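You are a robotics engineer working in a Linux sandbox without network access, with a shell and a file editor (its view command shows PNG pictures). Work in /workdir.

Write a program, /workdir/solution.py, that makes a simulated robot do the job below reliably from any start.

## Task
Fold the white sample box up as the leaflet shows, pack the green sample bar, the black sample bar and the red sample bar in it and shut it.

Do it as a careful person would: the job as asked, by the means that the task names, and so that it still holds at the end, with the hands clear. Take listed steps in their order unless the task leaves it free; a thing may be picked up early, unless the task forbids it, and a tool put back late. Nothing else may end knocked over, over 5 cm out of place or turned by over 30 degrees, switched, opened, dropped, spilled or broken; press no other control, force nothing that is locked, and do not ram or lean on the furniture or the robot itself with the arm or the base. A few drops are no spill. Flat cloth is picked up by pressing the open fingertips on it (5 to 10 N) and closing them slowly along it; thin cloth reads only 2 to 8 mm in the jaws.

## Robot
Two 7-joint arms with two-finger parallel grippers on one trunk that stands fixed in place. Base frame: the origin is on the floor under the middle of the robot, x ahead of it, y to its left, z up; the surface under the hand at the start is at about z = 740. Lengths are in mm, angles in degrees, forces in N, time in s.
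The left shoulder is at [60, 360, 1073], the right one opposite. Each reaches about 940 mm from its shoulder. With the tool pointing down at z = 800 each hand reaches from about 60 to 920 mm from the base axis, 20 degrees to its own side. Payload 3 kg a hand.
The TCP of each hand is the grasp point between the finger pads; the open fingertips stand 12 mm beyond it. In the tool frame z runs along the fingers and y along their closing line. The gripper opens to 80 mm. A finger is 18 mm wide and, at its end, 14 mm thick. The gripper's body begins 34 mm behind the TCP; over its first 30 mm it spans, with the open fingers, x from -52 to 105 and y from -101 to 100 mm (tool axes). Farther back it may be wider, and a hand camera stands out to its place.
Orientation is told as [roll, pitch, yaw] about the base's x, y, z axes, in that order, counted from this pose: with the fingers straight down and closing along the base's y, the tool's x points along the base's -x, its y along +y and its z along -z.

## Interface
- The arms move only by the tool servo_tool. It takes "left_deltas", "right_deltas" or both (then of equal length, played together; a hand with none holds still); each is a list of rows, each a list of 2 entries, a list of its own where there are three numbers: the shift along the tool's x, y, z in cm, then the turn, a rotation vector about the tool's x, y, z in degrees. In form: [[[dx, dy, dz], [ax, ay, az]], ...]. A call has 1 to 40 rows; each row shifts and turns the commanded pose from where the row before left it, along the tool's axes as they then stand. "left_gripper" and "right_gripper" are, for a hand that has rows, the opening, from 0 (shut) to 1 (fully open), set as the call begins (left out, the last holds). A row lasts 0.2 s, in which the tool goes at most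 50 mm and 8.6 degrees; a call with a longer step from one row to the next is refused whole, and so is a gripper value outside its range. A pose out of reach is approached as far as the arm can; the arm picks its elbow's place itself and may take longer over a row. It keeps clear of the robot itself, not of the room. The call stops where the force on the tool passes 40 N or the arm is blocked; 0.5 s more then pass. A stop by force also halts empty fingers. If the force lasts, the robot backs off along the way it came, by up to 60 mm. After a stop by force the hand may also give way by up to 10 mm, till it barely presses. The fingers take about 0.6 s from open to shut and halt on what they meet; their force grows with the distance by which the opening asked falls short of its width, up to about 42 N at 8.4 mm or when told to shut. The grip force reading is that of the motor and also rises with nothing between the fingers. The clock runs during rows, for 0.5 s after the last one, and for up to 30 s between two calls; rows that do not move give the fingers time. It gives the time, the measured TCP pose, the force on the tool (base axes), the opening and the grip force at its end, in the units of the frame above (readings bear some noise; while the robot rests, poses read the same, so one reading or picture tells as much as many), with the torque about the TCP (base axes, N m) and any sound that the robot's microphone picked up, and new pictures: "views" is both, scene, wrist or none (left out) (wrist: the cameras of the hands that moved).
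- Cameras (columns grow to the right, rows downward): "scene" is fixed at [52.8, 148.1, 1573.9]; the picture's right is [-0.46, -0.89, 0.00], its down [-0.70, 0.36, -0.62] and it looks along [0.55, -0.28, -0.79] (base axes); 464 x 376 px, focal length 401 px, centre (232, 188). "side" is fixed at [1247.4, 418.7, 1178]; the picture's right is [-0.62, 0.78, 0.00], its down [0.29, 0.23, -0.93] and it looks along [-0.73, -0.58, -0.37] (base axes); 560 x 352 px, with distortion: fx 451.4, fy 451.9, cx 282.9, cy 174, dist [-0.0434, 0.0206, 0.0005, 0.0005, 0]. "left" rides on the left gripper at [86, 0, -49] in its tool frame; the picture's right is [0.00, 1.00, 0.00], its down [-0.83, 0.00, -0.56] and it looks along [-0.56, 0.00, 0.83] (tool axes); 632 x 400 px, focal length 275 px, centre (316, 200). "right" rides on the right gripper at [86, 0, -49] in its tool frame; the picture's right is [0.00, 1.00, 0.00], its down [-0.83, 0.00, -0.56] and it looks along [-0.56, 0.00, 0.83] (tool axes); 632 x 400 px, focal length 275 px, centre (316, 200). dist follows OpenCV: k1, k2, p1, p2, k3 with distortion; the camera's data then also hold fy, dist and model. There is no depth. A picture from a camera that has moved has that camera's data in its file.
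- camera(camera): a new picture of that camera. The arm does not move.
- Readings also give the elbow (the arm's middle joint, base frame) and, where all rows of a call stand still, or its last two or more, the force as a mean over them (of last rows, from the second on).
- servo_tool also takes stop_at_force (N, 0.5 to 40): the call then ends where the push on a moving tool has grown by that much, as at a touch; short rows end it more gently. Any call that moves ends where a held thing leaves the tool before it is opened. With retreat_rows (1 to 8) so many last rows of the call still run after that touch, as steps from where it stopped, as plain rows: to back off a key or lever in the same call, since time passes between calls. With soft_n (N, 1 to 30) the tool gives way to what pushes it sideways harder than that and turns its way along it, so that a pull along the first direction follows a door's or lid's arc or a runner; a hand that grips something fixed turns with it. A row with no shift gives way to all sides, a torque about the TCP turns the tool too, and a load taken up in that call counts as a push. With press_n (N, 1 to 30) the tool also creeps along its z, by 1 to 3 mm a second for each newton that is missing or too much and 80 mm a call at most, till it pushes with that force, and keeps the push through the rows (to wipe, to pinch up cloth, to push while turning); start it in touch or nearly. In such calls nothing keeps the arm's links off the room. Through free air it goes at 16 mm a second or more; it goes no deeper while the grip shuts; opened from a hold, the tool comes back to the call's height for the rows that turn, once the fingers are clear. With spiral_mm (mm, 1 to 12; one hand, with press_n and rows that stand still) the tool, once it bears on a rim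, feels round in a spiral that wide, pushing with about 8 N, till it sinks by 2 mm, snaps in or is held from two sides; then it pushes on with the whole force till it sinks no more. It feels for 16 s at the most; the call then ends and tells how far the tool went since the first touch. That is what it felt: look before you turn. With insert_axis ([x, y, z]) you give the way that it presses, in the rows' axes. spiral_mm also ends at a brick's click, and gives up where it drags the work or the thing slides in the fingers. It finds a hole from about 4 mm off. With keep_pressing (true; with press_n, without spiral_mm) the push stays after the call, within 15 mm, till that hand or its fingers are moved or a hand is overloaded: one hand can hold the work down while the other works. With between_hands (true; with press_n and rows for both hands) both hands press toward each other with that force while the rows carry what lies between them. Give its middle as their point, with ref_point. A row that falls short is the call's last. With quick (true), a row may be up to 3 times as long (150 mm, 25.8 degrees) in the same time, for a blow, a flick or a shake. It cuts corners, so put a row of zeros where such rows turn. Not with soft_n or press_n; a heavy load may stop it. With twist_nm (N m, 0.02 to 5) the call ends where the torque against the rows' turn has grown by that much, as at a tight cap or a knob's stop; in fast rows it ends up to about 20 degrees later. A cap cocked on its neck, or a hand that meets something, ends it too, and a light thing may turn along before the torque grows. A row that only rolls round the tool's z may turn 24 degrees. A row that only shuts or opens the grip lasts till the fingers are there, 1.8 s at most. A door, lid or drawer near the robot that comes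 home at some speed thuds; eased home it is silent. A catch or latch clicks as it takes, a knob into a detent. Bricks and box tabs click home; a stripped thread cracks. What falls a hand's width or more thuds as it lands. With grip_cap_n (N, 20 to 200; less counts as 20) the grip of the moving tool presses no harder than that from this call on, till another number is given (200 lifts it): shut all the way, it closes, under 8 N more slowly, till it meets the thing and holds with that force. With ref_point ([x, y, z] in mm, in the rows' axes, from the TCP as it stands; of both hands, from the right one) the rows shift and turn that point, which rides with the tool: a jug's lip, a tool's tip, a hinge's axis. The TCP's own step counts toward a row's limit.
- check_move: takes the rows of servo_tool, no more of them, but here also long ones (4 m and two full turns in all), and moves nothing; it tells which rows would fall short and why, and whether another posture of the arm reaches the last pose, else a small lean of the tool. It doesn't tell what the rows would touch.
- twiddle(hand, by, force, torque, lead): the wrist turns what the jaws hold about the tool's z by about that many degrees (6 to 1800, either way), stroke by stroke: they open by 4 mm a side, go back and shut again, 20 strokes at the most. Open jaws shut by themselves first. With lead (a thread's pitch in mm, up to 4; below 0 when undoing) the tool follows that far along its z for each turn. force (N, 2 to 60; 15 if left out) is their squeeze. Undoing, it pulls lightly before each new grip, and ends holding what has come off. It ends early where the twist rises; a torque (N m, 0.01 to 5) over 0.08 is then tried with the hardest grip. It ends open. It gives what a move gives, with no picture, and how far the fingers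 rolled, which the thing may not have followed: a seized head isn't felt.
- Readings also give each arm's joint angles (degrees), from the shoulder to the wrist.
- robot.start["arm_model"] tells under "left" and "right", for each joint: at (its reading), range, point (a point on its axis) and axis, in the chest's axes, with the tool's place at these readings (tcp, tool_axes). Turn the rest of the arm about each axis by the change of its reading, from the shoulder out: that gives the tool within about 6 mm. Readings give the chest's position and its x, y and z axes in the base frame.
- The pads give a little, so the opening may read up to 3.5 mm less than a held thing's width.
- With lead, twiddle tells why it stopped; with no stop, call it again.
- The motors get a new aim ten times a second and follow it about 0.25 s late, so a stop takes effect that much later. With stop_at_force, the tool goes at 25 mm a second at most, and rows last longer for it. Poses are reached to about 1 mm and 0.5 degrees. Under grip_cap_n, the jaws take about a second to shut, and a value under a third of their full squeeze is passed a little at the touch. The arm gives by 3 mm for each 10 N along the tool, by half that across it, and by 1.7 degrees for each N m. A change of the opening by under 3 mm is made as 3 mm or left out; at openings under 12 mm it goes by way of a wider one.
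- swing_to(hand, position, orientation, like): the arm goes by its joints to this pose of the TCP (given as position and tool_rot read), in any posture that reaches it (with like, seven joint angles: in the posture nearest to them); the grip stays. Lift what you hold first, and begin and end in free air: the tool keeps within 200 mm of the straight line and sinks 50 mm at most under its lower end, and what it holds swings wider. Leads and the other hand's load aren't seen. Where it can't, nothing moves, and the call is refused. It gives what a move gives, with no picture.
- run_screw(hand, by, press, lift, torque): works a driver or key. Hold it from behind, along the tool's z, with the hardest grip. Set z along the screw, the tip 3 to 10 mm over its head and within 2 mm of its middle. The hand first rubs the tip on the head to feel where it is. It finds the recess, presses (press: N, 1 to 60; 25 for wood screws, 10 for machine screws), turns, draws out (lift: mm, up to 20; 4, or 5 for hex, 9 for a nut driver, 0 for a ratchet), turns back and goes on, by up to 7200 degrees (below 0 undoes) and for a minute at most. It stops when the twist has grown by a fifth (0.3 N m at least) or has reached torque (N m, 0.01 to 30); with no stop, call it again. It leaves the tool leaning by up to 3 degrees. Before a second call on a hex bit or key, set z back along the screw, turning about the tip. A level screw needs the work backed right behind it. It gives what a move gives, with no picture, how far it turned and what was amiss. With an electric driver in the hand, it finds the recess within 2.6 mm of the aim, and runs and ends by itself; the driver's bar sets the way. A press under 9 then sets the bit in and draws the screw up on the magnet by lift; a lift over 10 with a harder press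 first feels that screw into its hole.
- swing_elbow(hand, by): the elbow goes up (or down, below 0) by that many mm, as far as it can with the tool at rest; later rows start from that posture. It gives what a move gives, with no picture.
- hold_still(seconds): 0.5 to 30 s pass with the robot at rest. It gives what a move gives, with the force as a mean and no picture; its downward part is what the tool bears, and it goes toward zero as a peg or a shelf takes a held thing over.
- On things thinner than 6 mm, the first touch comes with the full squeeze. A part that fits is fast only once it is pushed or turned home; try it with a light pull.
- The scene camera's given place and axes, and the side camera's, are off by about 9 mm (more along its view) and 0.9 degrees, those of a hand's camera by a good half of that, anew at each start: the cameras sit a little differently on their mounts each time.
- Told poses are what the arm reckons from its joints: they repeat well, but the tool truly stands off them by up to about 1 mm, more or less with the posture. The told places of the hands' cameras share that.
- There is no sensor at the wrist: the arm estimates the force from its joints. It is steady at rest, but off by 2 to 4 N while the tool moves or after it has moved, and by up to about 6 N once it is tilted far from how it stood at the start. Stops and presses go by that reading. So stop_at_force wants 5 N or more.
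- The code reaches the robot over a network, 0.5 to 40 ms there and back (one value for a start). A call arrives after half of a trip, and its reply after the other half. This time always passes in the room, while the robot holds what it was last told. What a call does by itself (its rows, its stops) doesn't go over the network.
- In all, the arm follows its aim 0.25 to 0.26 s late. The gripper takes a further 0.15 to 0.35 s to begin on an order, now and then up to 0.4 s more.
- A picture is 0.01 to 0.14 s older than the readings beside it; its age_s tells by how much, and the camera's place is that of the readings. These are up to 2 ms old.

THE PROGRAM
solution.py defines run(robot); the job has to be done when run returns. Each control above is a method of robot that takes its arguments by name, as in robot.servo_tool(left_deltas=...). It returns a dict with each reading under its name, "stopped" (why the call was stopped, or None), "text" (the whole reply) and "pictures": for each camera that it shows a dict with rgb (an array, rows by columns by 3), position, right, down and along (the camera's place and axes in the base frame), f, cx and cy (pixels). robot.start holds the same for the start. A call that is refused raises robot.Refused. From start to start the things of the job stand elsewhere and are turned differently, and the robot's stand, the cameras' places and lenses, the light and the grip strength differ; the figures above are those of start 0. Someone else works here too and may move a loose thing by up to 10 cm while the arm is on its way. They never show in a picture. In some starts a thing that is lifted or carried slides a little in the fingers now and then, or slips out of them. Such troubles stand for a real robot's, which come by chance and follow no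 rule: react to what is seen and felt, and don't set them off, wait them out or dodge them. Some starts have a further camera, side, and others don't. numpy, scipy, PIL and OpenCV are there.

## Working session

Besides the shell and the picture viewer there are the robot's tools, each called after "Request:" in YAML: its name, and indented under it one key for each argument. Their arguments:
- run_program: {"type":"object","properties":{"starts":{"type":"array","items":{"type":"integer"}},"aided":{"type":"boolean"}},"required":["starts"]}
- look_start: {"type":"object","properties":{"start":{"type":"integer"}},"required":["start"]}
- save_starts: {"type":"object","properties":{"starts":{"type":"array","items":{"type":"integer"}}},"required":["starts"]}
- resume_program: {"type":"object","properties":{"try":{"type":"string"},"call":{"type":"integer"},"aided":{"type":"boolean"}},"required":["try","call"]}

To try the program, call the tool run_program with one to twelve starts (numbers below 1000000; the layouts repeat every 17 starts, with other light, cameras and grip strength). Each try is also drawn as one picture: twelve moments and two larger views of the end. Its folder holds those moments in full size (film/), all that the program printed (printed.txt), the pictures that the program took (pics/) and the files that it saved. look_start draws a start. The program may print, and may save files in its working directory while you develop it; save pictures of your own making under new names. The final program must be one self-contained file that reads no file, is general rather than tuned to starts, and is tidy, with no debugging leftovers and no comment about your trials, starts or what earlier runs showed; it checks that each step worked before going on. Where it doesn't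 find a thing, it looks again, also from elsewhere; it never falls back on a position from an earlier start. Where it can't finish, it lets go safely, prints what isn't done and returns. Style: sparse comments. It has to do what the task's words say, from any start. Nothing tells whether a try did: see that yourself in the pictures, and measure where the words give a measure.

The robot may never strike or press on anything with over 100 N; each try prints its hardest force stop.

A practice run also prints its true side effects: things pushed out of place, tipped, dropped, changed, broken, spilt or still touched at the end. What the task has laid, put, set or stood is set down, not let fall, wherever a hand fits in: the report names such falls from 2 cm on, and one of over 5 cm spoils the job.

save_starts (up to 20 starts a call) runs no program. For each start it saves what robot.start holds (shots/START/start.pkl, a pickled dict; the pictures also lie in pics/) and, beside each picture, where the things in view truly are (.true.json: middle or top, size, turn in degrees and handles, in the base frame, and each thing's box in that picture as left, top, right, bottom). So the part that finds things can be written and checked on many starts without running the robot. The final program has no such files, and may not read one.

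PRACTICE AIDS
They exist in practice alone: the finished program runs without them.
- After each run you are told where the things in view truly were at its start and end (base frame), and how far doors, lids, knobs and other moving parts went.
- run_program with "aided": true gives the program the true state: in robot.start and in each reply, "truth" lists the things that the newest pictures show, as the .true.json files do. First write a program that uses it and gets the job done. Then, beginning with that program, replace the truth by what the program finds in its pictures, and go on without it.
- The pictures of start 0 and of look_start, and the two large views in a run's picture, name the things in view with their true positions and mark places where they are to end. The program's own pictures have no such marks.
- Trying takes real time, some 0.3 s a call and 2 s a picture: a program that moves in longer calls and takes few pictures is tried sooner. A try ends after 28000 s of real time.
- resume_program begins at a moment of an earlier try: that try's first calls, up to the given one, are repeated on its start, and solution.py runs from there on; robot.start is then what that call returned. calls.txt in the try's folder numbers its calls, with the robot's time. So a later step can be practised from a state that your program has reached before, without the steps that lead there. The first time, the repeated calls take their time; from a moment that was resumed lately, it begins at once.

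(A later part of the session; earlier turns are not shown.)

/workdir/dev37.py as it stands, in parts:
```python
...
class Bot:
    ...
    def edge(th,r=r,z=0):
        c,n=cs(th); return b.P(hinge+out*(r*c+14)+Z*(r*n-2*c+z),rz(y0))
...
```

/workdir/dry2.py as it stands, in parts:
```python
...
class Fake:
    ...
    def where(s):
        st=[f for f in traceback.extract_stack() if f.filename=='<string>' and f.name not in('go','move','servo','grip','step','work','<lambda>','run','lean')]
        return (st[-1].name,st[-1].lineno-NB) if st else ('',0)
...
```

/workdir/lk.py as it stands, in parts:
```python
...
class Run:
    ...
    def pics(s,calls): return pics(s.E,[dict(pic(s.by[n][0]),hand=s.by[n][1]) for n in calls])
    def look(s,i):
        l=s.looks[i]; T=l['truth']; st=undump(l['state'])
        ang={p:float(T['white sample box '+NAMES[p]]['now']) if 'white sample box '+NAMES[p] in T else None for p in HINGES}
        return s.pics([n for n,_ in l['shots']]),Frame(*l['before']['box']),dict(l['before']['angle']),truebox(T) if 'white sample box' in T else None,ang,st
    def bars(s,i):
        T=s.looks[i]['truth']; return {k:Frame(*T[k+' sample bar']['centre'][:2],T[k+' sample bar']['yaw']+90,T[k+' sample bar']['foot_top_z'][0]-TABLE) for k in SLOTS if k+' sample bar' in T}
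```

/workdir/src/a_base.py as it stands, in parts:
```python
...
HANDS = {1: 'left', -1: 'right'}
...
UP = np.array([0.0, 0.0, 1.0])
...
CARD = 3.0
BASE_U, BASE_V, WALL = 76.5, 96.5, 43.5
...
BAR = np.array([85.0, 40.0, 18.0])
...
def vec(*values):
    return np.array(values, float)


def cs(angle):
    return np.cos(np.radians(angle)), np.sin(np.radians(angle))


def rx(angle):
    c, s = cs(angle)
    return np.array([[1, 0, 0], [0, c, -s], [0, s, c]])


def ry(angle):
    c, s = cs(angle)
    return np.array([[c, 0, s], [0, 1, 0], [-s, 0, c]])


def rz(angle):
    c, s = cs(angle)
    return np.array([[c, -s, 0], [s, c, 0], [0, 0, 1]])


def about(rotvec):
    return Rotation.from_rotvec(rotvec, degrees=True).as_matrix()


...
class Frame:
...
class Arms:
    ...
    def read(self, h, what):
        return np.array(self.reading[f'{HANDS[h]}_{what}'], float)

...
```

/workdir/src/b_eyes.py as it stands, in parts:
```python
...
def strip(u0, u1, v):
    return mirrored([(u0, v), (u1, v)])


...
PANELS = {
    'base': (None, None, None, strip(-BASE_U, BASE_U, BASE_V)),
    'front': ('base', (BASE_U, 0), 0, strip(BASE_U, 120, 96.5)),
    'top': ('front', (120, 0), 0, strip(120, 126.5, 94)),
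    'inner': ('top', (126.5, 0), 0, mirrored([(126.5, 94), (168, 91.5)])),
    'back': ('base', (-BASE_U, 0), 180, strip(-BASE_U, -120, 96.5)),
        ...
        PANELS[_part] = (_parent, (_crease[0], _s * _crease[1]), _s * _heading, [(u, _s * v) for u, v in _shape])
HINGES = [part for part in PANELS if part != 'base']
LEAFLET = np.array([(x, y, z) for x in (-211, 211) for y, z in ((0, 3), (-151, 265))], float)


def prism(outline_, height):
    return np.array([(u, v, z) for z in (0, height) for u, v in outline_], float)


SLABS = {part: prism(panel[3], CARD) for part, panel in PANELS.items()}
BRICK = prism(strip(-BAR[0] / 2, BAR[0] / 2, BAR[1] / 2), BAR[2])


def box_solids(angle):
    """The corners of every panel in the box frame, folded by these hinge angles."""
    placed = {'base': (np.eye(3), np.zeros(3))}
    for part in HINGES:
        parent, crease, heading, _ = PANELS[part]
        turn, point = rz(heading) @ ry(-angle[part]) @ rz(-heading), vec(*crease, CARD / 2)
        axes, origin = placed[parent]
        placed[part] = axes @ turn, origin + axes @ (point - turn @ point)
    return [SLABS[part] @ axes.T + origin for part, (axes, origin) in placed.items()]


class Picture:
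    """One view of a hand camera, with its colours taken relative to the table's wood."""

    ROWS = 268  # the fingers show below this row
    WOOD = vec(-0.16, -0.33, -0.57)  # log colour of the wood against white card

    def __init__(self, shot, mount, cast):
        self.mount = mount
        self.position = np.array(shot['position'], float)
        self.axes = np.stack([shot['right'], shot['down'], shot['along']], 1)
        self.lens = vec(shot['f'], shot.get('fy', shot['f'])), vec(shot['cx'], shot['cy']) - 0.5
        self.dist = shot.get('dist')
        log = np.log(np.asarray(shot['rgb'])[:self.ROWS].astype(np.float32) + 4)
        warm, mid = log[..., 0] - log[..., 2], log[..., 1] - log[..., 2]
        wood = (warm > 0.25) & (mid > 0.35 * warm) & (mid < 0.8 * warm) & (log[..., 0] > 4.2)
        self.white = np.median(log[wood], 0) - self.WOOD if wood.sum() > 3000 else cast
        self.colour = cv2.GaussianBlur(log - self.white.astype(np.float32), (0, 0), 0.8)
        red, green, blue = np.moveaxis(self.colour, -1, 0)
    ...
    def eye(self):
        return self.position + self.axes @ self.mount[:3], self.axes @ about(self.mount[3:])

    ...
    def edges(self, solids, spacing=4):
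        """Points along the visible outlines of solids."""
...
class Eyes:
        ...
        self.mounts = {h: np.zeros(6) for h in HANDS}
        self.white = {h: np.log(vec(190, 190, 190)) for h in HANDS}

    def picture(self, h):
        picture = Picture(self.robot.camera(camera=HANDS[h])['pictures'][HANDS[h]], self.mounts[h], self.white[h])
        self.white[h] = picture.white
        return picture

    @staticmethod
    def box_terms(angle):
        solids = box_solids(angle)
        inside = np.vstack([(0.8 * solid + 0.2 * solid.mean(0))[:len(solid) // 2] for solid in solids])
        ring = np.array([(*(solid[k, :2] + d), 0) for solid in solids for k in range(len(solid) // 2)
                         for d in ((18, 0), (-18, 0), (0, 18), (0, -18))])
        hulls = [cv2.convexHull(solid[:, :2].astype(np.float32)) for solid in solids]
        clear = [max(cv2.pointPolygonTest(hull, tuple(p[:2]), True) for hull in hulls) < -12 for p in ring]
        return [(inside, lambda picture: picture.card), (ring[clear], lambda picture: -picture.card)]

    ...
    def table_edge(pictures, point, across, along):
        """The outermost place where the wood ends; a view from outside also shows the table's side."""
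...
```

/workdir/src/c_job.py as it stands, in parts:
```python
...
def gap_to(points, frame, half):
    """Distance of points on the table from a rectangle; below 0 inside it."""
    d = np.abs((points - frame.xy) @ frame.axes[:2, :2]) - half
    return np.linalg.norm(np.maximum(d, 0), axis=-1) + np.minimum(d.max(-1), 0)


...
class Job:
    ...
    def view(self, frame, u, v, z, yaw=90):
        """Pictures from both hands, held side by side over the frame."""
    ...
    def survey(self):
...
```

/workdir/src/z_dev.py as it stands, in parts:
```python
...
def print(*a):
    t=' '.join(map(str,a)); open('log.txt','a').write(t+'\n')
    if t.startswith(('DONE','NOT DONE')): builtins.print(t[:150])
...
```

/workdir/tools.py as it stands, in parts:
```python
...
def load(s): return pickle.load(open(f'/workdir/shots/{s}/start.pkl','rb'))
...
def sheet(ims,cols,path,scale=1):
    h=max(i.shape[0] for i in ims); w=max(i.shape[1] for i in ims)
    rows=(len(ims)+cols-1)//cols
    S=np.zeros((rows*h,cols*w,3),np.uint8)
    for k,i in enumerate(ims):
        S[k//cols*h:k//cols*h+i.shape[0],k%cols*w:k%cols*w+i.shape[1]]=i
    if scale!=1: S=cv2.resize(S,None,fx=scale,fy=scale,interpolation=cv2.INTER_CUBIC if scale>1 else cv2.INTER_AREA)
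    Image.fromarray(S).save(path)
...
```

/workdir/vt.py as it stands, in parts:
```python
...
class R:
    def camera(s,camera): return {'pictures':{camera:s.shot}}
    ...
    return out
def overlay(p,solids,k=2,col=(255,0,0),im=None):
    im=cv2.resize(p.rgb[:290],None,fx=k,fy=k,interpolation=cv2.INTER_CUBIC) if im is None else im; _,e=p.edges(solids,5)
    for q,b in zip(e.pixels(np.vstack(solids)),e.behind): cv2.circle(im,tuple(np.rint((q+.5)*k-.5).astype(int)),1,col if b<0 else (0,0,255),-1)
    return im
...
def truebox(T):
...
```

View /workdir/v/a.png

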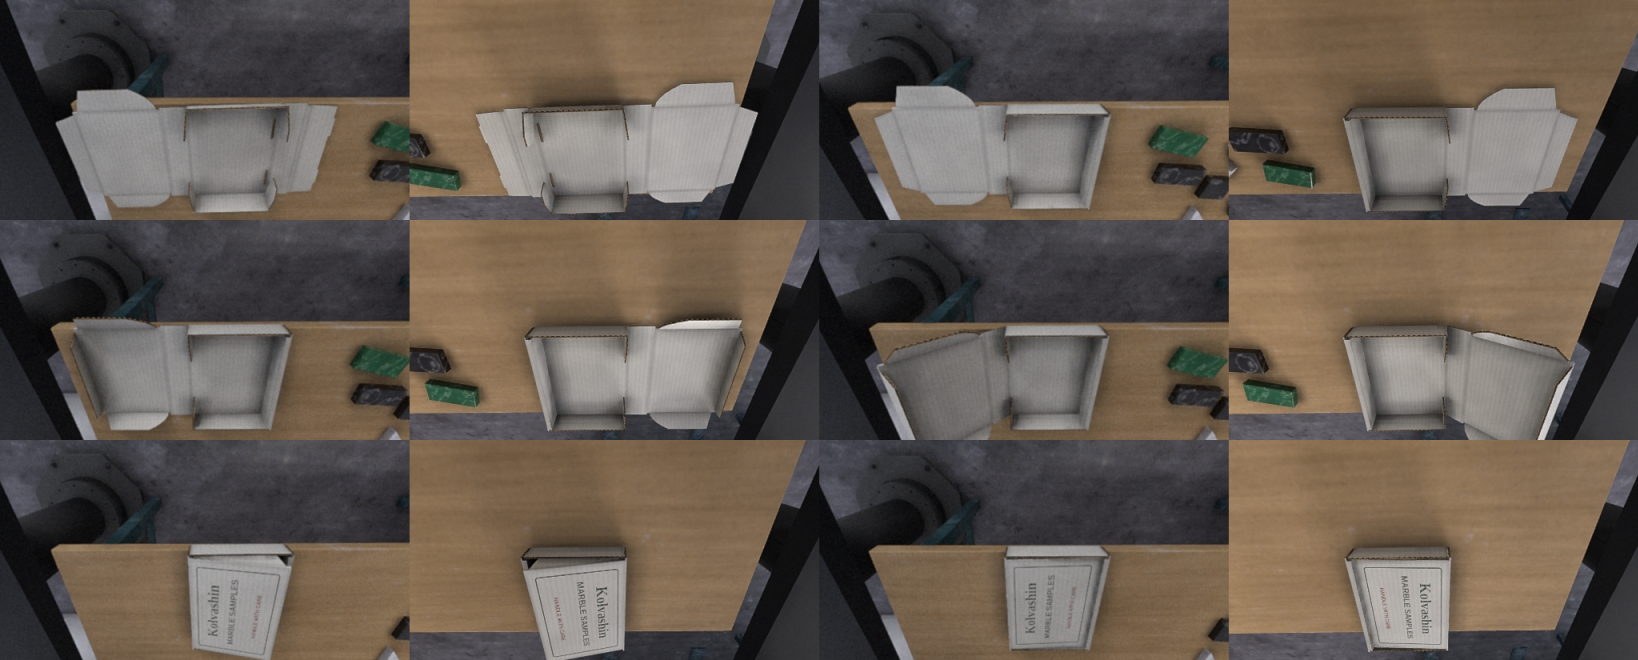

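```bash
cd /workdir && cp src/b_eyes.py src/old_b_eyes.py && python - <<'EOF'
old=open('src/old_b_eyes.py').read()
head=old[:old.index("HINGES = [part")]
body='''HINGES = [part for part in PANELS if part != 'base']
SWING = {'side': 115, 'ear': 125, 'front': 100, 'top': 110, 'inner': 115, 'back': 95, 'lid': 100, 'flap': 125, 'wing': 100}


def soft(x, zero, one):
    return np.clip((x - zero) / (one - zero), 0, 1)


def grid(xs, ys):
    return np.array([(x, y) for x in xs for y in ys], float)


def around(value, span, step):
    return np.arange(value - span, value + span + step / 2, step)


def slab(outline, height):
    """The lower and the upper face of a flat piece, with six corners each."""
    outline = list(outline) + [outline[-1]] * (6 - len(outline))
    return np.array([[(u, v, z) for u, v in outline] for z in (0, height)], float)


def rim(slabs, is_cut, spacing):
    """Points along the outlines of slabs: rows of slab, corner, share of the way to the next, cut or creased."""
    rows = []
    for k, (face, _) in enumerate(slabs):
        for i in range(6):
            ends = face[[i, (i + 1) % 6], :2]
            n = int(np.linalg.norm(ends[1] - ends[0]) / spacing)
            rows += [(k, i, (j + 0.5) / n, is_cut(k, ends)) for j in range(n)]
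    return [np.array(column) for column in zip(*rows)]


def is_cut_edge(k, ends):
    part = list(PANELS)[k]
    creases = [PANELS[hinge][1:3] for hinge in HINGES if part in (hinge, PANELS[hinge][0])]
    return not any(np.abs((ends - point) @ cs(heading)).max() < 1 for point, heading in creases)


BLANK = np.array([slab(panel[3], CARD) for panel in PANELS.values()])
BLANK_RIM = rim(BLANK, is_cut_edge, 5)
BRICK = slab(strip(-BAR[0] / 2, BAR[0] / 2, BAR[1] / 2), BAR[2])[:, :4].reshape(8, 3)
PAGE = slab([(-211, 0), (211, 0), (211, -302), (-211, -302)], 1)[None]
PAGE_RIM = rim(PAGE, lambda k, ends: True, 6)
LEAFLET = PAGE @ rx(-60).T + 3 * UP


def folded(angle):
    """The blank's panels in the box frame, folded by these hinge angles."""
    placed = {'base': (np.eye(3), np.zeros(3))}
    for part in HINGES:
        parent, crease, heading, _ = PANELS[part]
        turn, point = rz(heading) @ ry(-angle[part]) @ rz(-heading), vec(*crease, CARD / 2)
        axes, origin = placed[parent]
        placed[part] = axes @ turn, origin + axes @ (point - turn @ point)
    return np.array([flat @ axes.T + origin for flat, (axes, origin) in zip(BLANK, placed.values())])


class Picture:
    """One view of a hand camera, with its colours taken relative to the table's wood."""

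    ROWS = 268  # the fingers show below this row
    WOOD = vec(-0.16, -0.33, -0.57)  # log colour of the wood against white card

    def __init__(self, shot, mount, cast):
        self.mount = mount
        self.position = np.array(shot['position'], float)
        self.axes = np.stack([shot['right'], shot['down'], shot['along']], 1)
        self.lens = vec(shot['f'], shot.get('fy', shot['f'])), vec(shot['cx'], shot['cy']) - 0.5
        self.dist = shot.get('dist')
        self.settle()
        log = np.log(np.asarray(shot['rgb'])[:self.ROWS].astype(np.float32) + 4)
        warm, mid = log[..., 0] - log[..., 2], log[..., 1] - log[..., 2]
        wood = (warm > 0.25) & (mid > 0.35 * warm) & (mid < 0.8 * warm) & (log[..., 0] > 4.2)
        self.white = np.median(log[wood], 0) - self.WOOD if wood.sum() > 3000 else cast
        red, green, blue = np.moveaxis(cv2.GaussianBlur(log - self.white.astype(np.float32), (0, 0), 0.8), -1, 0)
        self.light, self.warm, self.green = (red + green + blue) / 3, red - blue, green - (red + blue) / 2
        self.tones = np.dstack([self.light, -2.5 * self.warm])
        self.wood = (soft(self.warm, 0.15, 0.3) * soft(self.warm, 0.75, 0.6) * soft(self.green, -0.07, -0.02)
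                     * soft(self.green, 0.16, 0.1) * soft(self.light, -1.4, -1.1))
        grey = soft(np.abs(self.warm) + np.abs(self.green), 0.3, 0.17)
        self.card = grey * (soft(self.light, -0.6, -0.3) + soft(self.light, -1.3, -0.9)) - 1
        self.marble = {'green': soft(self.green, 0.13, 0.22) * soft(np.abs(self.warm + 0.2), 0.45, 0.3),
                       'black': grey * soft(self.light, -0.65, -0.9),
                       'red': soft(self.green, -0.09, -0.18) * soft(self.warm, 0.15, 0.3)}

    def settle(self):
        """Applies the camera's offset on its mount."""
        self.eye, self.eye_axes = self.position + self.axes @ self.mount[:3], self.axes @ about(self.mount[3:])

    def project(self, points):
        local = (points - self.eye) @ self.eye_axes
        xy = local[..., :2] / np.maximum(local[..., 2:], 20)
        if self.dist is not None:
            k1, k2, _, _, k3 = self.dist
            r2 = np.minimum((xy ** 2).sum(-1, keepdims=True), 2.5)
            xy = xy * (1 + r2 * (k1 + r2 * (k2 + r2 * k3)))
        return xy * self.lens[0] + self.lens[1]

    def sees(self, pixels, margin=0):
        return ((pixels >= margin) & (pixels <= np.array(self.light.shape[::-1]) - 1 - margin)).all(-1)

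    def pick(self, image, pixels):
        """Nearest pixel values; 0 outside the picture."""
        index = np.clip(np.rint(pixels), 0, np.array(image.shape[1::-1]) - 1).astype(int)
        return image[index[..., 1], index[..., 0]] * self.sees(pixels)

    def cover(self, solids):
        """The mask of the pixels that these convex solids cover."""
        mask = np.zeros(self.light.shape, np.uint8)
        for pixels in self.project(np.asarray(solids)):
            cv2.fillConvexPoly(mask, cv2.convexHull(np.rint(pixels.reshape(-1, 2) * 8).astype(np.int32)), 1, shift=3)
        return mask


class Edges:
    """The points on the outlines of card faces at which a picture should show an edge."""

    def __init__(self, picture, slabs, rim):
        owner, corner, t, cut = rim
        across = slabs[:, 1, 0] - slabs[:, 0, 0]
        upper = ((picture.eye - slabs[:, 0, 0]) * across).sum(1) > 0
        faces = slabs[np.arange(len(slabs)), upper.astype(int)]
        facing = across * np.where(upper, 1, -1)[:, None] / np.linalg.norm(across, axis=1, keepdims=True)
        sides = np.roll(faces, -1, 1) - faces
        outward = np.cross(sides, facing[:, None])
        outward *= np.sign(((faces - faces.mean(1, keepdims=True)) * outward).sum(-1, keepdims=True))
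        outward /= np.linalg.norm(outward, axis=-1, keepdims=True) + 1e-9
        points = faces[owner, corner] + sides[owner, corner] * t[:, None]
        pixels = picture.project(points)
        along = picture.project(points + 0.01 * sides[owner, corner]) - pixels
        normal = along @ [[0, -1], [1, 0]] / (np.linalg.norm(along, axis=1, keepdims=True) + 1e-9)
        normal *= np.sign(((picture.project(points + outward[owner, corner]) - pixels) * normal).sum(1, keepdims=True))

        # Where each line of sight crosses each face's plane, and how far inside its outline.
        rays = points - picture.eye
        slope = rays @ facing.T
        depth = ((faces[:, 0] - picture.eye) * facing).sum(1) / np.where(np.abs(slope) < 1e-6, 1e-6, slope)
        beyond = (((picture.eye - faces) * outward).sum(-1)
                  + depth[..., None] * (rays @ outward.reshape(-1, 3).T).reshape(len(rays), -1, 6))
        inside = (np.where(outward.any(-1), beyond, -np.inf).max(-1) < 2.5) & (np.arange(len(faces)) != owner[:, None])
        hidden = (inside & (depth > 0) & (depth < 0.996)).any(1)
        backed = picture.pick(picture.cover(faces), pixels + 2.5 * normal) > 0
        brown = cut & ((rays * outward[owner, corner]).sum(1) < -0.45 * np.linalg.norm(rays, axis=1))
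        keep = ~hidden & (brown | ~backed) & picture.sees(pixels, 3)
        self.picture, self.normal, self.cut = picture, normal[keep], cut[keep]
        self.at = owner[keep], upper[owner[keep]].astype(int), corner[keep], t[keep, None]

    def pixels(self, slabs):
        owner, face, corner, t = self.at
        return self.picture.project(slabs[owner, face, corner] * (1 - t) + slabs[owner, face, (corner + 1) % 6] * t)

    def contrast(self, slabs, reach):
        """How much lighter or greyer it is inside than outside, at whole pixel offsets up to `reach`."""
        at = self.pixels(slabs)[:, None] + self.normal[:, None] * np.arange(-reach - 1, reach + 2)[:, None]
        if not len(at):
            return np.zeros((0, 2 * reach + 1))
        tones = cv2.remap(self.picture.tones, at.astype(np.float32), None, cv2.INTER_LINEAR, borderMode=cv2.BORDER_REPLICATE)
        return np.linalg.norm(np.maximum(tones[:, :-2] - tones[:, 2:], 0), axis=-1)

    def match(self, slabs, reach):
        """Where the picture has its edge near each point, and how far that can be trusted."""
        contrast = self.contrast(slabs, reach + 1)
        offsets = np.arange(-reach, reach + 1)
        peak = (contrast[:, 1:-1] >= contrast[:, :-2]) & (contrast[:, 1:-1] >= contrast[:, 2:])
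        strength = peak * np.minimum(contrast[:, 1:-1], 0.6)
        best = np.argmax(strength * (1 - 0.5 * np.abs(offsets) / reach), 1)
        rows = np.arange(len(best))
        low, mid, high = (contrast[rows, best + k] for k in range(3))
        offset = offsets[best] + np.clip(0.5 * (high - low) / np.maximum(2 * mid - low - high, 1e-3), -0.5, 0.5)
        trust = soft(strength[rows, best], 0.1, 0.45) * np.where(self.cut, 1, 0.5)
        return self.pixels(slabs) + self.normal * offset[:, None], trust


def refine(pictures, model, rim, values, spread, reaches):
    """Fits a model's outlines to the pictures' edges.

    `model` turns values into slabs; `spread` is how far each value is expected to be off.
    Returns the values and the share of the outline that lies on an edge.
    """
    values = expected = np.array(values, float)
    for reach in reaches:
        slabs = model(values)
        found = [(edges, *edges.match(slabs, reach)) for edges in (Edges(picture, slabs, rim) for picture in pictures)]
        trust = np.concatenate([weight for _, _, weight in found])
        if len(trust) < 20:
            return values, 0.0

        def misses(values):
            slabs = model(values)
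            return np.concatenate([((edges.pixels(slabs) - target) * edges.normal).sum(1) for edges, target, _ in found])

        def residuals(x):
            miss, scale = misses(expected + spread * x), 0.25 * reach + 0.2
            return np.r_[trust * scale * np.sign(miss) * np.sqrt(np.log1p((miss / scale) ** 2)), 0.5 * x]

        values = expected + spread * least_squares(residuals, (values - expected) / spread, max_nfev=12, ftol=1e-4).x
    return values, np.mean((np.abs(misses(values)) < 1.3) & (trust > 0.1))


def search(pictures, terms, places, yaws):
    """Scores frames on a grid; `terms` pair points of the frame with a map of each picture.

    Returns the frames at the best places, best first.
    """
    places = np.c_[places, np.zeros(len(places))]
    scores = np.zeros((len(yaws), len(places)))
    for points, of in terms:
        maps = [cv2.GaussianBlur(of(picture).astype(np.float32), (0, 0), 1.2) for picture in pictures]
        for i, yaw in enumerate(yaws):
            world = Frame(0, 0, yaw).world(points) + places[:, None]
            scores[i] += sum(picture.pick(image, picture.project(world)).mean(1) for picture, image in zip(pictures, maps))
    best, left = [], scores.max(0)
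    while len(best) < 4 and np.isfinite(left).any():
        k = left.argmax()
        best.append(Frame(*places[k, :2], yaws[scores[:, k].argmax()]))
        left[np.linalg.norm(places - places[k], axis=1) < 35] = -np.inf
    return best


def climb(score, values, steps, shrinks):
    """Raises a score by changing one value at a time, in ever smaller steps."""
    values, best = np.array(values, float), score(values)
    for step in [np.diag(steps) / 2 ** k for k in range(shrinks)]:
        for _ in range(12):
            before = best
            for change in [*step, *-step]:
                better = score(values + change)
                if better > best:
                    values, best = values + change, better
            if best == before:
                break
    return values, best


class BoxFit:
    """Fits the box's place and hinge angles to a pair of pictures."""

    def __init__(self, pictures, bars, expected):
        self.pictures, self.expected = pictures, expected
        self.maps = [picture.card.astype(np.float32) for picture in pictures]
        for picture, image in zip(pictures, self.maps):
            for bar in bars:
                image[picture.cover([bar.world(1.1 * BRICK)]) > 0] = 0

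    def area(self, slabs):
        return sum(cv2.sumElems(image * picture.cover(slabs))[0] for picture, image in zip(self.pictures, self.maps))

    def score(self, box, angle):
        slabs = box.world(folded(angle))
        contrast = np.vstack([Edges(picture, slabs, BLANK_RIM).contrast(slabs, 1) for picture in self.pictures])
        lines = soft((contrast * (0.8, 1, 0.8)).max(1), 0.05, 0.35) - 0.4
        surprise = sum(min(abs(angle[part] - self.expected[part]) / 25, 1) for part in HINGES)
        return self.area(slabs) / 60 + lines.sum() - 4 * surprise

    def place(self, box, angle):
        slabs = folded(angle)
        values, _ = climb(lambda p: self.area(Frame(*p).world(slabs)), (*box.xy, box.yaw), (8, 8, 3), 3)
        return self.settle(Frame(*values), angle, [], (5, 3))[0]

    def settle(self, box, angle, parts, reaches):
        def angles(values):
            return {**angle, **dict(zip(parts, values[3:]))}

        values, share = refine(self.pictures, lambda p: Frame(*p[:3]).world(folded(angles(p))), BLANK_RIM,
                               [*box.xy, box.yaw] + [angle[part] for part in parts], np.r_[9, 9, 3, [2.5] * len(parts)], reaches)
        return Frame(*values[:3]), angles(values), share

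    def swing(self, box, angle, part):
        def turned(values):
            return max(({**angle, part: a} for a in values), key=lambda other: self.score(box, other))

        most = SWING[part if isinstance(part, str) else part[0]]
        coarse = turned([angle[part], *range(0, most + 1, 5)])[part]
        return turned(np.clip(around(coarse, 3, 1.5), 0, most))

    def fit(self, box, angle, parts):
        box = self.place(box, angle)
        for _ in range(2):
            start = angle
            for part in parts:
                angle = self.swing(box, angle, part)
            if max(abs(angle[part] - start[part]) for part in HINGES) < 10:
                break
            box = self.place(box, angle)
        box, angle, share = self.settle(box, angle, parts, (3, 2))
        return self.score(box, angle), share, box, angle


class Eyes:
    def __init__(self, robot):
        self.robot = robot
        self.mounts = {h: np.zeros(6) for h in HANDS}
        self.white = {h: np.log(vec(190, 190, 190)) for h in HANDS}

    def picture(self, h):
        picture = Picture(self.robot.camera(camera=HANDS[h])['pictures'][HANDS[h]], self.mounts[h], self.white[h])
        self.white[h] = picture.white
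        return picture

    @staticmethod
    def box_terms(angle):
        faces = folded(angle)[:, 1]
        inside = (0.8 * faces + 0.2 * faces.mean(1, keepdims=True)).reshape(-1, 3)
        ring = np.unique([(*(corner[:2] + d), 0) for corner in faces.reshape(-1, 3)
                          for d in ((18, 0), (-18, 0), (0, 18), (0, -18))], axis=0)
        hulls = [cv2.convexHull(face[:, :2].astype(np.float32)) for face in faces]
        clear = [max(cv2.pointPolygonTest(hull, tuple(p[:2]), True) for hull in hulls) < -12 for p in ring]
        return [(inside, lambda picture: picture.card), (ring[clear], lambda picture: -picture.card)]

    def find_box(self, pictures, angle, places, yaws):
        terms = self.box_terms(angle)
        box = search(pictures, terms, places, yaws)[0]
        return search(pictures, terms, box.xy + grid(around(0, 24, 6), around(0, 24, 6)), around(box.yaw, 10, 2))[0]

    def calibrate(self, pictures, box):
        """Finds how the cameras sit on their mounts from several views of the flat blank."""
        def model(values):
            self.mounts[1][:], self.mounts[-1][:] = values[3:9], values[9:]
            for picture in pictures:
                picture.settle()
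            return Frame(*values[:3]).world(BLANK)

        values, share = refine(pictures, model, BLANK_RIM, np.r_[box.xy, box.yaw, np.zeros(12)],
                               np.r_[20, 20, 5, [4, 4, 9, 0.5, 0.5, 0.5] * 2], (16, 12, 9, 6, 3, 2))
        model(values)
        self.share = share
        return Frame(*values[:3]) if share > 0.7 else None

    def read_box(self, pictures, box, expected, before, parts, bars):
        """The box's frame and the angles of these hinges, or None.

        Starts from the angles that the last action should have given and from those before it.
        """
        fitter = BoxFit(pictures, bars, expected)
        guesses = [expected] + [before] * (max(abs(expected[part] - before[part]) for part in HINGES) > 20)
        fits = [fitter.fit(box, angle, parts) for angle in guesses]
        if max(share for _, share, _, _ in fits) < 0.7:
            near = box.xy + grid(around(0, 140, 20), around(0, 140, 20))
            fits += [fitter.fit(self.find_box(pictures, angle, near, around(box.yaw, 48, 8)), angle, parts) for angle in guesses]
        _, share, box, angle = max(fits, key=lambda fit: fit[0])
        self.share = share
        return (box, angle) if share > 0.6 else None

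'''
tail=old[old.index("    @staticmethod\n    def table_edge("):old.index("    @staticmethod\n    def find_leaflets")]
open('src/b_eyes.py','w').write(head+body+tail)
v=open('vt.py').read()
a=v.index('def overlay'); b=v.index('NAMES=')
v=v[:a]+'''def overlay(p,slabs,k=2,rim=None,im=None):
    im=cv2.resize(p.rgb[:290],None,fx=k,fy=k,interpolation=cv2.INTER_CUBIC) if im is None else im; e=Edges(p,slabs,rim or BLANK_RIM)
    for q,c in zip(e.pixels(slabs),e.cut): cv2.circle(im,tuple(np.rint((q+.5)*k-.5).astype(int)),1,(255,0,0) if c else (0,0,255),-1)
    return im
SHORT={'front':'fw','top':'wt','inner':'iw','back':'bw','lid':'lid','flap':'lf'}
for s_,c_ in ((1,'+'),(-1,'-')): SHORT.update({('side',s_):'s'+c_,('wing',s_):'w'+c_,('ear',s_,1):'fe'+c_,('ear',s_,-1):'be'+c_})
'''+v[b:]
open('vt.py','w').write(v)
EOF
cat > t2.py <<'EOF'
from lk import *
flat=dict.fromkeys(HINGES,0)
for s in (1,12,7,9,3,15):
    o,T=pickle.load(open(f'runs/038_start{s}/survey.pkl','rb')); E=Eyes(R()); P=[pics(E,v) for v in o]; t=truebox(T); t0=time.time()
    A=P[0]+P[1]+P[2]; b=E.find_box(P[0],flat,grid(range(380,780,20),range(-400,200,20)),range(-90,91,8)); c=E.calibrate(A,b); sh=E.share
    t1=time.time(); r=E.read_box(P[3],c,flat,flat,HINGES,[])
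    print(s,b.xy-t.xy,c.xy-t.xy,round(c.yaw-t.yaw,1),round(sh,2),round(t1-t0,1),'|',r[0].xy-t.xy,round(r[0].yaw-t.yaw,1),round(max(map(abs,r[1].values())),1),round(E.share,2),round(time.time()-t1,1))
EOF
OMP_NUM_THREADS=1 python t2.py
```

```text
1 [ 9. -2.] [ 0.6 -0.2] -0.2 0.95 0.5 | [ 8.5 -2.9] -0.3 4.1 0.65 5.7
12 [1. 4.] [0.1 0.4] -0.2 0.95 0.5 | [4.3 4.8] -0.3 11.6 0.72 2.5Traceback (most recent call last):
  File "/workdir/t2.py", line 7, in <module>
    print(s,b.xy-t.xy,c.xy-t.xy,round(c.yaw-t.yaw,1),round(sh,2),round(t1-t0,1),'|',r[0].xy-t.xy,round(r[0].yaw-t.yaw,1),round(max(map(abs,r[1].values())),1),round(E.share,2),round(time.time()-t1,1))
                                                                                    ~^^^
TypeError: 'NoneType' object is not subscriptable
```

```bash
cd /workdir && sed -i 's/    t1=time.time(); r=/    [p.settle() for p in P[3]]; t1=time.time(); r=/' t2.py && OMP_NUM_THREADS=1 python t2.py
cat > t3.py <<'EOF'
"read_box on saved looks: python t3.py runs..."
import os; os.environ['OMP_NUM_THREADS']='1'; os.environ['OPENBLAS_NUM_THREADS']='1'
from lk import *
import sys; cv2.setNumThreads(1)
from multiprocessing import Pool
def one(name):
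    r=Run(name); out=[]; E=r.E; stat=[]
    A=r.pics([n for n,*_ in r.shots[:6]]); t=r.look(0)[3]; [m.fill(0) for m in E.mounts.values()]; E.calibrate(A,t)
    prev=dict.fromkeys(HINGES,0.)
    for i,l in enumerate(r.looks):
        P,box,exp,tb,ta,st=r.look(i); t0=time.time()
        parts=[p for p in HINGES if not (st['locked'] and (p in('front','top','inner') or p[0]=='side' or p[0]=='ear' and p[2]>0))]
        res=E.read_box(P,box,exp,prev,parts,list(r.bars(i).values())); prev=st['angle']
        if res is None: out.append(f'{i} {l["doing"][-9:]} NONE {E.share:.2f}'); continue
        b,a=res; e=np.r_[b.xy-tb.xy,b.yaw-tb.yaw]; d={p:a[p]-ta[p] for p in HINGES if ta[p] is not None}; stat.append([*e,E.share,time.time()-t0])
        bad=' '.join(f'{SHORT[p]}{ta[p]:.0f}{x:+.0f}' for p,x in d.items() if abs(x)>5)
        if bad or np.abs(e*[1,1,2]).max()>2.2 or E.share<.75: out.append(f'{i} {l["doing"][-9:]} {e} {E.share:.2f} {bad}')
    stat=np.array(stat); return f'== {name} mean {stat.mean(0).round(2).tolist()} sd {stat.std(0)[:3]}\n'+'\n'.join(out[:int(os.environ.get("N",8))])+f' ({len(out)})'
if __name__=='__main__':
    with Pool(2) as p: print('\n'.join(p.map(one,sys.argv[1:],1)))
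EOF
python t3.py 041_start9 039_start7
```

```text
1 [ 9. -2.] [ 0.6 -0.2] -0.2 0.95 0.6 | [ 0.9 -0.1] -0.2 1.6 0.93 2.4
12 [1. 4.] [0.1 0.4] -0.2 0.95 0.5 | [0.4 0.5] -0.2 2.1 0.95 2.2
7 [-2. -2.] [ 1.5 -0.1] 0.2 0.96 0.5 | [1.2 0. ] 0.2 3.4 0.95 2.3
9 [8. 6.] [1.7 0.7] -0.0 0.97 0.5 | [1.4 0.4] 0.0 3.1 0.96 2.3
3 [-5.  2.] [-0.3 -0.1] 0.0 0.96 0.6 | [-0.1 -0.1] 0.0 1.7 0.94 2.9
15 [4. 4.] [ 1.  -0.9] -0.1 0.96 0.5 | [ 0.9 -0.5] -0.2 2.4 0.96 2.3
== 041_start9 mean [1.08, 0.14, -0.17, 0.92, 3.48] sd [0.4 0.5 0.1]
26 g the lid [-0.   0.  -0.2] 0.95 lid76-9 lf100+16 be+92-8
27 g the lid [ 0.6 -0.2 -0.2] 0.92 w+87-13 w-87-9 (2)
== 039_start7 mean [0.8, 0.48, 0.33, 0.92, 3.37] sd [0.3 0.3 0.1]
32 g the lid [ 0.3 -0.2  0.3] 0.79 lf100+5
33 g the lid [0.5 0.3 0.2] 0.83 w+87-10 w-87-10 (2)
```

```bash
cd /workdir && python t3.py 041_start13 039_start1 041_start12 && python - <<'EOF'
from lk import *
r=Run('041_start9'); E=r.E; P,box,exp,tb,ta,st=r.look(26); ims=[]
b,a=E.read_box(P,box,exp,exp,['back','lid','flap',('wing',1),('wing',-1)],[]); print(a['back'],a['lid'],a['flap'],ta['back'],ta['lid'],exp['lid'])
for p in P: ims.append(overlay(p,b.world(folded(a)),3)[330:870,650:1400])
P,box,exp,tb,ta,st=r.look(25)
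for p in P: ims.append(cv2.resize(p.rgb[:290],None,fx=3,fy=3,interpolation=cv2.INTER_CUBIC)[330:870,650:1400])
sheet(ims,2,'v/a.png',.8)
EOF
```

```text
== 041_start13 mean [0.41, -0.06, 0.14, 0.9, 3.48] sd [0.3 0.4 0.2]
4 up a side [ 0.5 -0.7 -0. ] 0.89 s-77-11
8 in an ear [ 0.3 -0.9 -0. ] 0.77 s+76-5
27 g the lid [-0.3 -0.  -0.2] 0.90 lid76-6 lf100+23
28 g the lid [-0.  -0.5 -0. ] 0.97 w+87-11 w-87-10 (4)
== 039_start1 mean [1.07, -0.26, -0.1, 0.9, 3.54] sd [0.3 0.3 0.1]
5 in an ear [ 1.4  0.1 -0. ] 0.87 s-79-11 fe--1+7 be--1+10
9 ront wall [ 1.4 -0.1 -0.2] 0.79 s-74-8
27 g the lid [ 0.3  0.4 -0.2] 0.90 lid77-7 lf100+27
28 g the lid [ 1.  -0.2 -0.1] 0.89 w+87-11 w-87-9 (4)
== 041_start12 mean [0.51, 0.36, -0.13, 0.87, 5.63] sd [0.3 0.4 0.1]
2 up a side [ 0.4  0.7 -0.1] 0.90 s+78-12
3 up a side [ 0.8  0.4 -0.2] 0.89 s+78-12
4 up a side [ 0.6  0.5 -0.1] 0.80 s+78-11 s-78-13
5 in an ear [ 0.4  0.5 -0.2] 0.89 s+76-9
7 in an ear [ 0.3  0.6 -0.1] 0.87 s-76-10 fe--1+7
8 in an ear [0.1 0.4 0.1] 0.84 s+76-9 fe+80+5 s-76-11 fe--1+6
10 ront wall [ 0.9  0.1 -0.2] 0.80 s+76-5
11  the tabs [ 0.9  0.2 -0.2] 0.85 s+76-9 fe+80+5 (11)
89.1942689056656 69.53598916853616 114.64497742552639 90.6 76.4 76
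```

View /workdir/v/a.png

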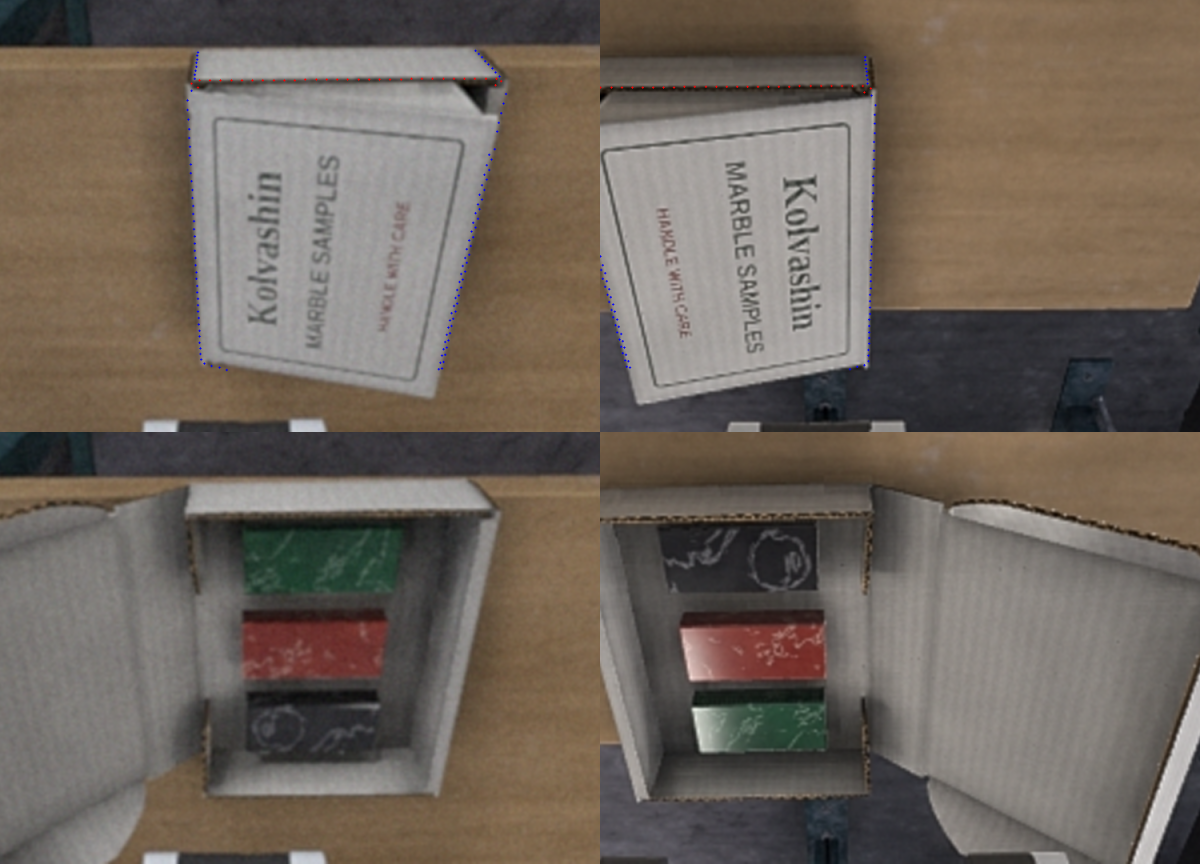

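```bash
cd /workdir && sed -i 's/-np.inf).max(-1) < 2.5)/-np.inf).max(-1) < 1)/; s/(depth < 0.996)/(depth < 0.985)/' src/b_eyes.py && python - <<'EOF'
from lk import *
r=Run('041_start12'); E=r.E; P,box,exp,tb,ta,st=r.look(4); ims=[]
ta={k:v or 0 for k,v in ta.items()}; F=BoxFit(P,[],ta); tb=Frame(tb.xy[0]+.5,tb.xy[1]+.4,tb.yaw)
for a in range(60,91,3):
    an={**ta,('side',1):a}; sl=tb.world(folded(an)); 
    print(a,round(F.area(sl)/60),[ (len(c),round(float((soft((c*(0.8,1,0.8)).max(1),.05,.35)-.4).sum()))) for c in (Edges(p,sl,BLANK_RIM).contrast(sl,1) for p in P)],end='; ')
for p in P: ims.append(overlay(p,tb.world(folded(ta)),3)[300:840,550:1400])
sheet(ims,2,'v/a.png',.9)
EOF
```

```text
60 1322 [(275, 99), (281, 126)]; 63 1326 [(277, 142), (280, 125)]; 66 1333 [(276, 151), (280, 125)]; 69 1340 [(284, 154), (280, 125)]; 72 1342 [(387, 167), (280, 127)]; 75 1342 [(332, 169), (281, 127)]; 78 1342 [(328, 184), (282, 128)]; 81 1341 [(325, 173), (283, 128)]; 84 1340 [(324, 133), (284, 128)]; 87 1339 [(323, 132), (297, 126)]; 90 1336 [(368, 158), (326, 107)]; 
```

View /workdir/v/a.png

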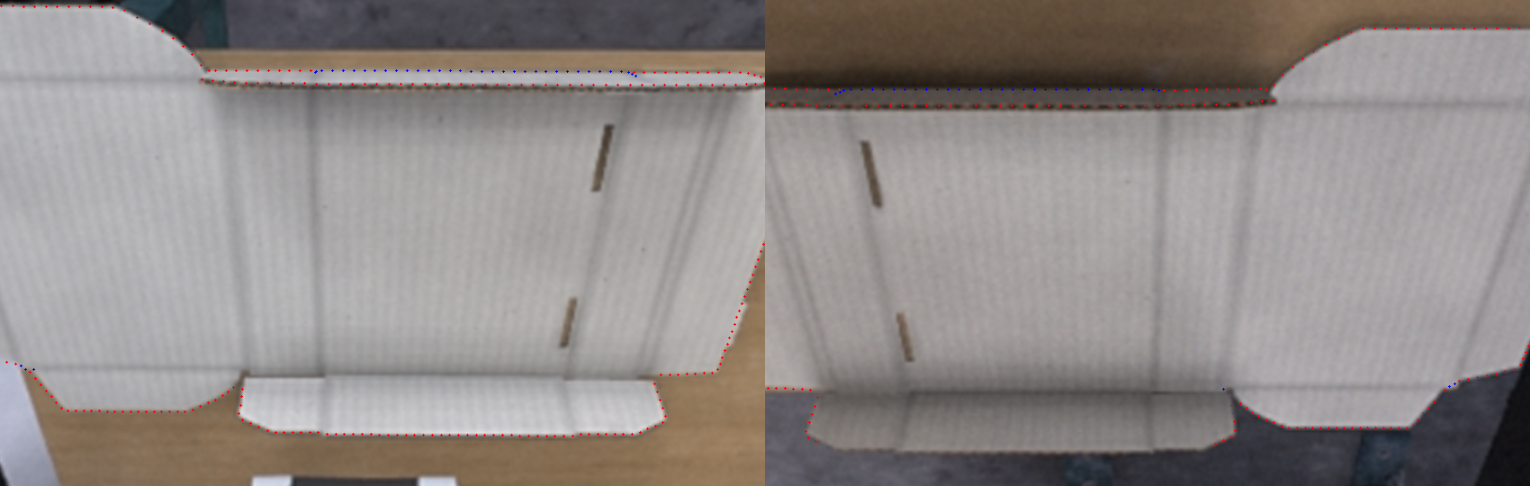

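```bash
cd /workdir && N=5 python t3.py 041_start13 039_start1 041_start12 041_start9
```

```text
== 041_start13 mean [0.54, -0.04, 0.14, 0.78, 3.49] sd [0.4 0.4 0.2]
9 ront wall [ 0.7 -0.4 -0. ] 0.73 
12  back ear [1.  0.5 0.2] 0.75 
16 back wall [0.3 0.1 0.1] 0.74 
17 back wall [0.7 0.5 0.4] 0.74 
18 green bar [0.7 0.1 0.4] 0.72  (15)
== 039_start1 mean [0.97, -0.24, -0.09, 0.77, 3.53] sd [1.  0.3 0.1]
10 ront wall [ 0.8 -0.8 -0.1] 0.75 
14  the flap [ 0.9 -0.4 -0. ] 0.72 
15 up a wing [ 0.8 -0.2 -0.1] 0.71 
16 up a wing [ 1.3 -0.3 -0.1] 0.73 
17 back wall [ 1.  -0.5 -0. ] 0.74  (16)
== 041_start12 mean [0.53, 0.31, -0.14, 0.89, 6.24] sd [0.3 0.3 0.1]
4 up a side [ 0.5  0.4 -0.1] 0.82 s-78-13 fe--1+7 (1)
== 041_start9 mean [1.22, 0.19, -0.16, 0.82, 3.66] sd [0.3 0.4 0.1]
20 green bar [ 1.   0.3 -0.2] 0.75 
24 e red bar [ 1.4 -0.4 -0.2] 0.74 
26 g the lid [ 1.2  0.1 -0.2] 0.68 lid76-52 lf100-11 be+92-11 be-93-9
27 g the lid [ 0.7  0.4 -0.1] 0.70 lf100-50 be+92-14 w+87+12 be-92-12 (4)
```

```bash
cd /workdir && python - <<'EOF'
p='src/b_eyes.py'; s=open(p).read()
def rep(a,b):
    global s
    assert s.count(a)==1,(a,s.count(a)); s=s.replace(a,b)
rep("""        inside = (np.where(outward.any(-1), beyond, -np.inf).max(-1) < 1) & (np.arange(len(faces)) != owner[:, None])
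        hidden = (inside & (depth > 0) & (depth < 0.985)).any(1)
""","""        inside = np.where(outward.any(-1), beyond, -np.inf).max(-1) < np.where(cut, 2.5, -1)[:, None]
        inside[np.arange(len(owner)), owner] = False
        hidden = (inside & (depth > 0) & (depth < 0.996)).any(1)
""")
rep("""        self.maps = [picture.card.astype(np.float32) for picture in pictures]
        for picture, image in zip(pictures, self.maps):
            for bar in bars:
                image[picture.cover([bar.world(1.1 * BRICK)]) > 0] = 0

    def area(self, slabs):
        return sum(cv2.sumElems(image * picture.cover(slabs))[0] for picture, image in zip(self.pictures, self.maps))
""","""        bricks = np.reshape([bar.world(BRICK) for bar in bars], (-1, 8, 3))
        self.trays = [np.where(picture.cover(bricks), -picture.card, picture.card) for picture in pictures]

    def area(self, slabs):
        \"\"\"How well the colours agree: card where the box is, but for bars that the lid leaves in view.\"\"\"
        total = 0
        for picture, tray in zip(self.pictures, self.trays):
            lid = picture.cover(slabs[LID_PARTS]) > 0
            total += picture.card[lid].sum() + tray[(picture.cover(slabs[~LID_PARTS]) > 0) & ~lid].sum()
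        return total
""")
rep("- 4 * surprise","- 12 * surprise")
rep("BLANK_RIM = rim(BLANK, is_cut_edge, 5)\n","BLANK_RIM = rim(BLANK, is_cut_edge, 5)\nLID_PARTS = np.array(['lid' in (part, panel[0]) for part, panel in PANELS.items()])\n")
open(p,'w').write(s)
p='t3.py'; s=open(p).read()
rep("list(r.bars(i).values()))","[b for b in st['bars'].values() if gap_to(b.xy,box,(BASE_U,BASE_V))<0])")
open(p,'w').write(s)
EOF
N=5 python t3.py 041_start13 039_start1 041_start12 041_start9 039_start7
```

```text
== 041_start13 mean [0.45, -0.05, 0.15, 0.9, 3.4] sd [0.3 0.4 0.2]
27 g the lid [ 0.9 -0.1 -0.1] 0.87 lf100+26 be+92-8 be-90-6
28 g the lid [-0.  -0.4 -0. ] 0.96 w+87-11 w-87-10 (2)
== 039_start1 mean [1.07, -0.25, -0.1, 0.89, 3.36] sd [0.3 0.3 0.1]
28 g the lid [ 0.9 -0.1 -0.1] 0.90 w+87-11 w-87-9 (1)
== 041_start12 mean [0.54, 0.31, -0.14, 0.89, 5.62] sd [0.3 0.3 0.1]
4 up a side [ 0.6  0.4 -0.1] 0.83 s-78-13 (1)
== 041_start9 mean [1.08, 0.19, -0.16, 0.92, 3.44] sd [0.3 0.4 0.1]
27 g the lid [ 0.6  0.2 -0.2] 0.91 w+87-12 w-87-9 (1)
== 039_start7 mean [0.65, 1.01, 0.32, 0.92, 3.92] sd [0.9 3.2 0.1]
32 g the lid [0.2 0.1 0.3] 0.92 lf100+8 w-87+12
33 g the lid [-4.  19.5 -0.2] 0.72 lid92-26 w-87-22 (2)
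```

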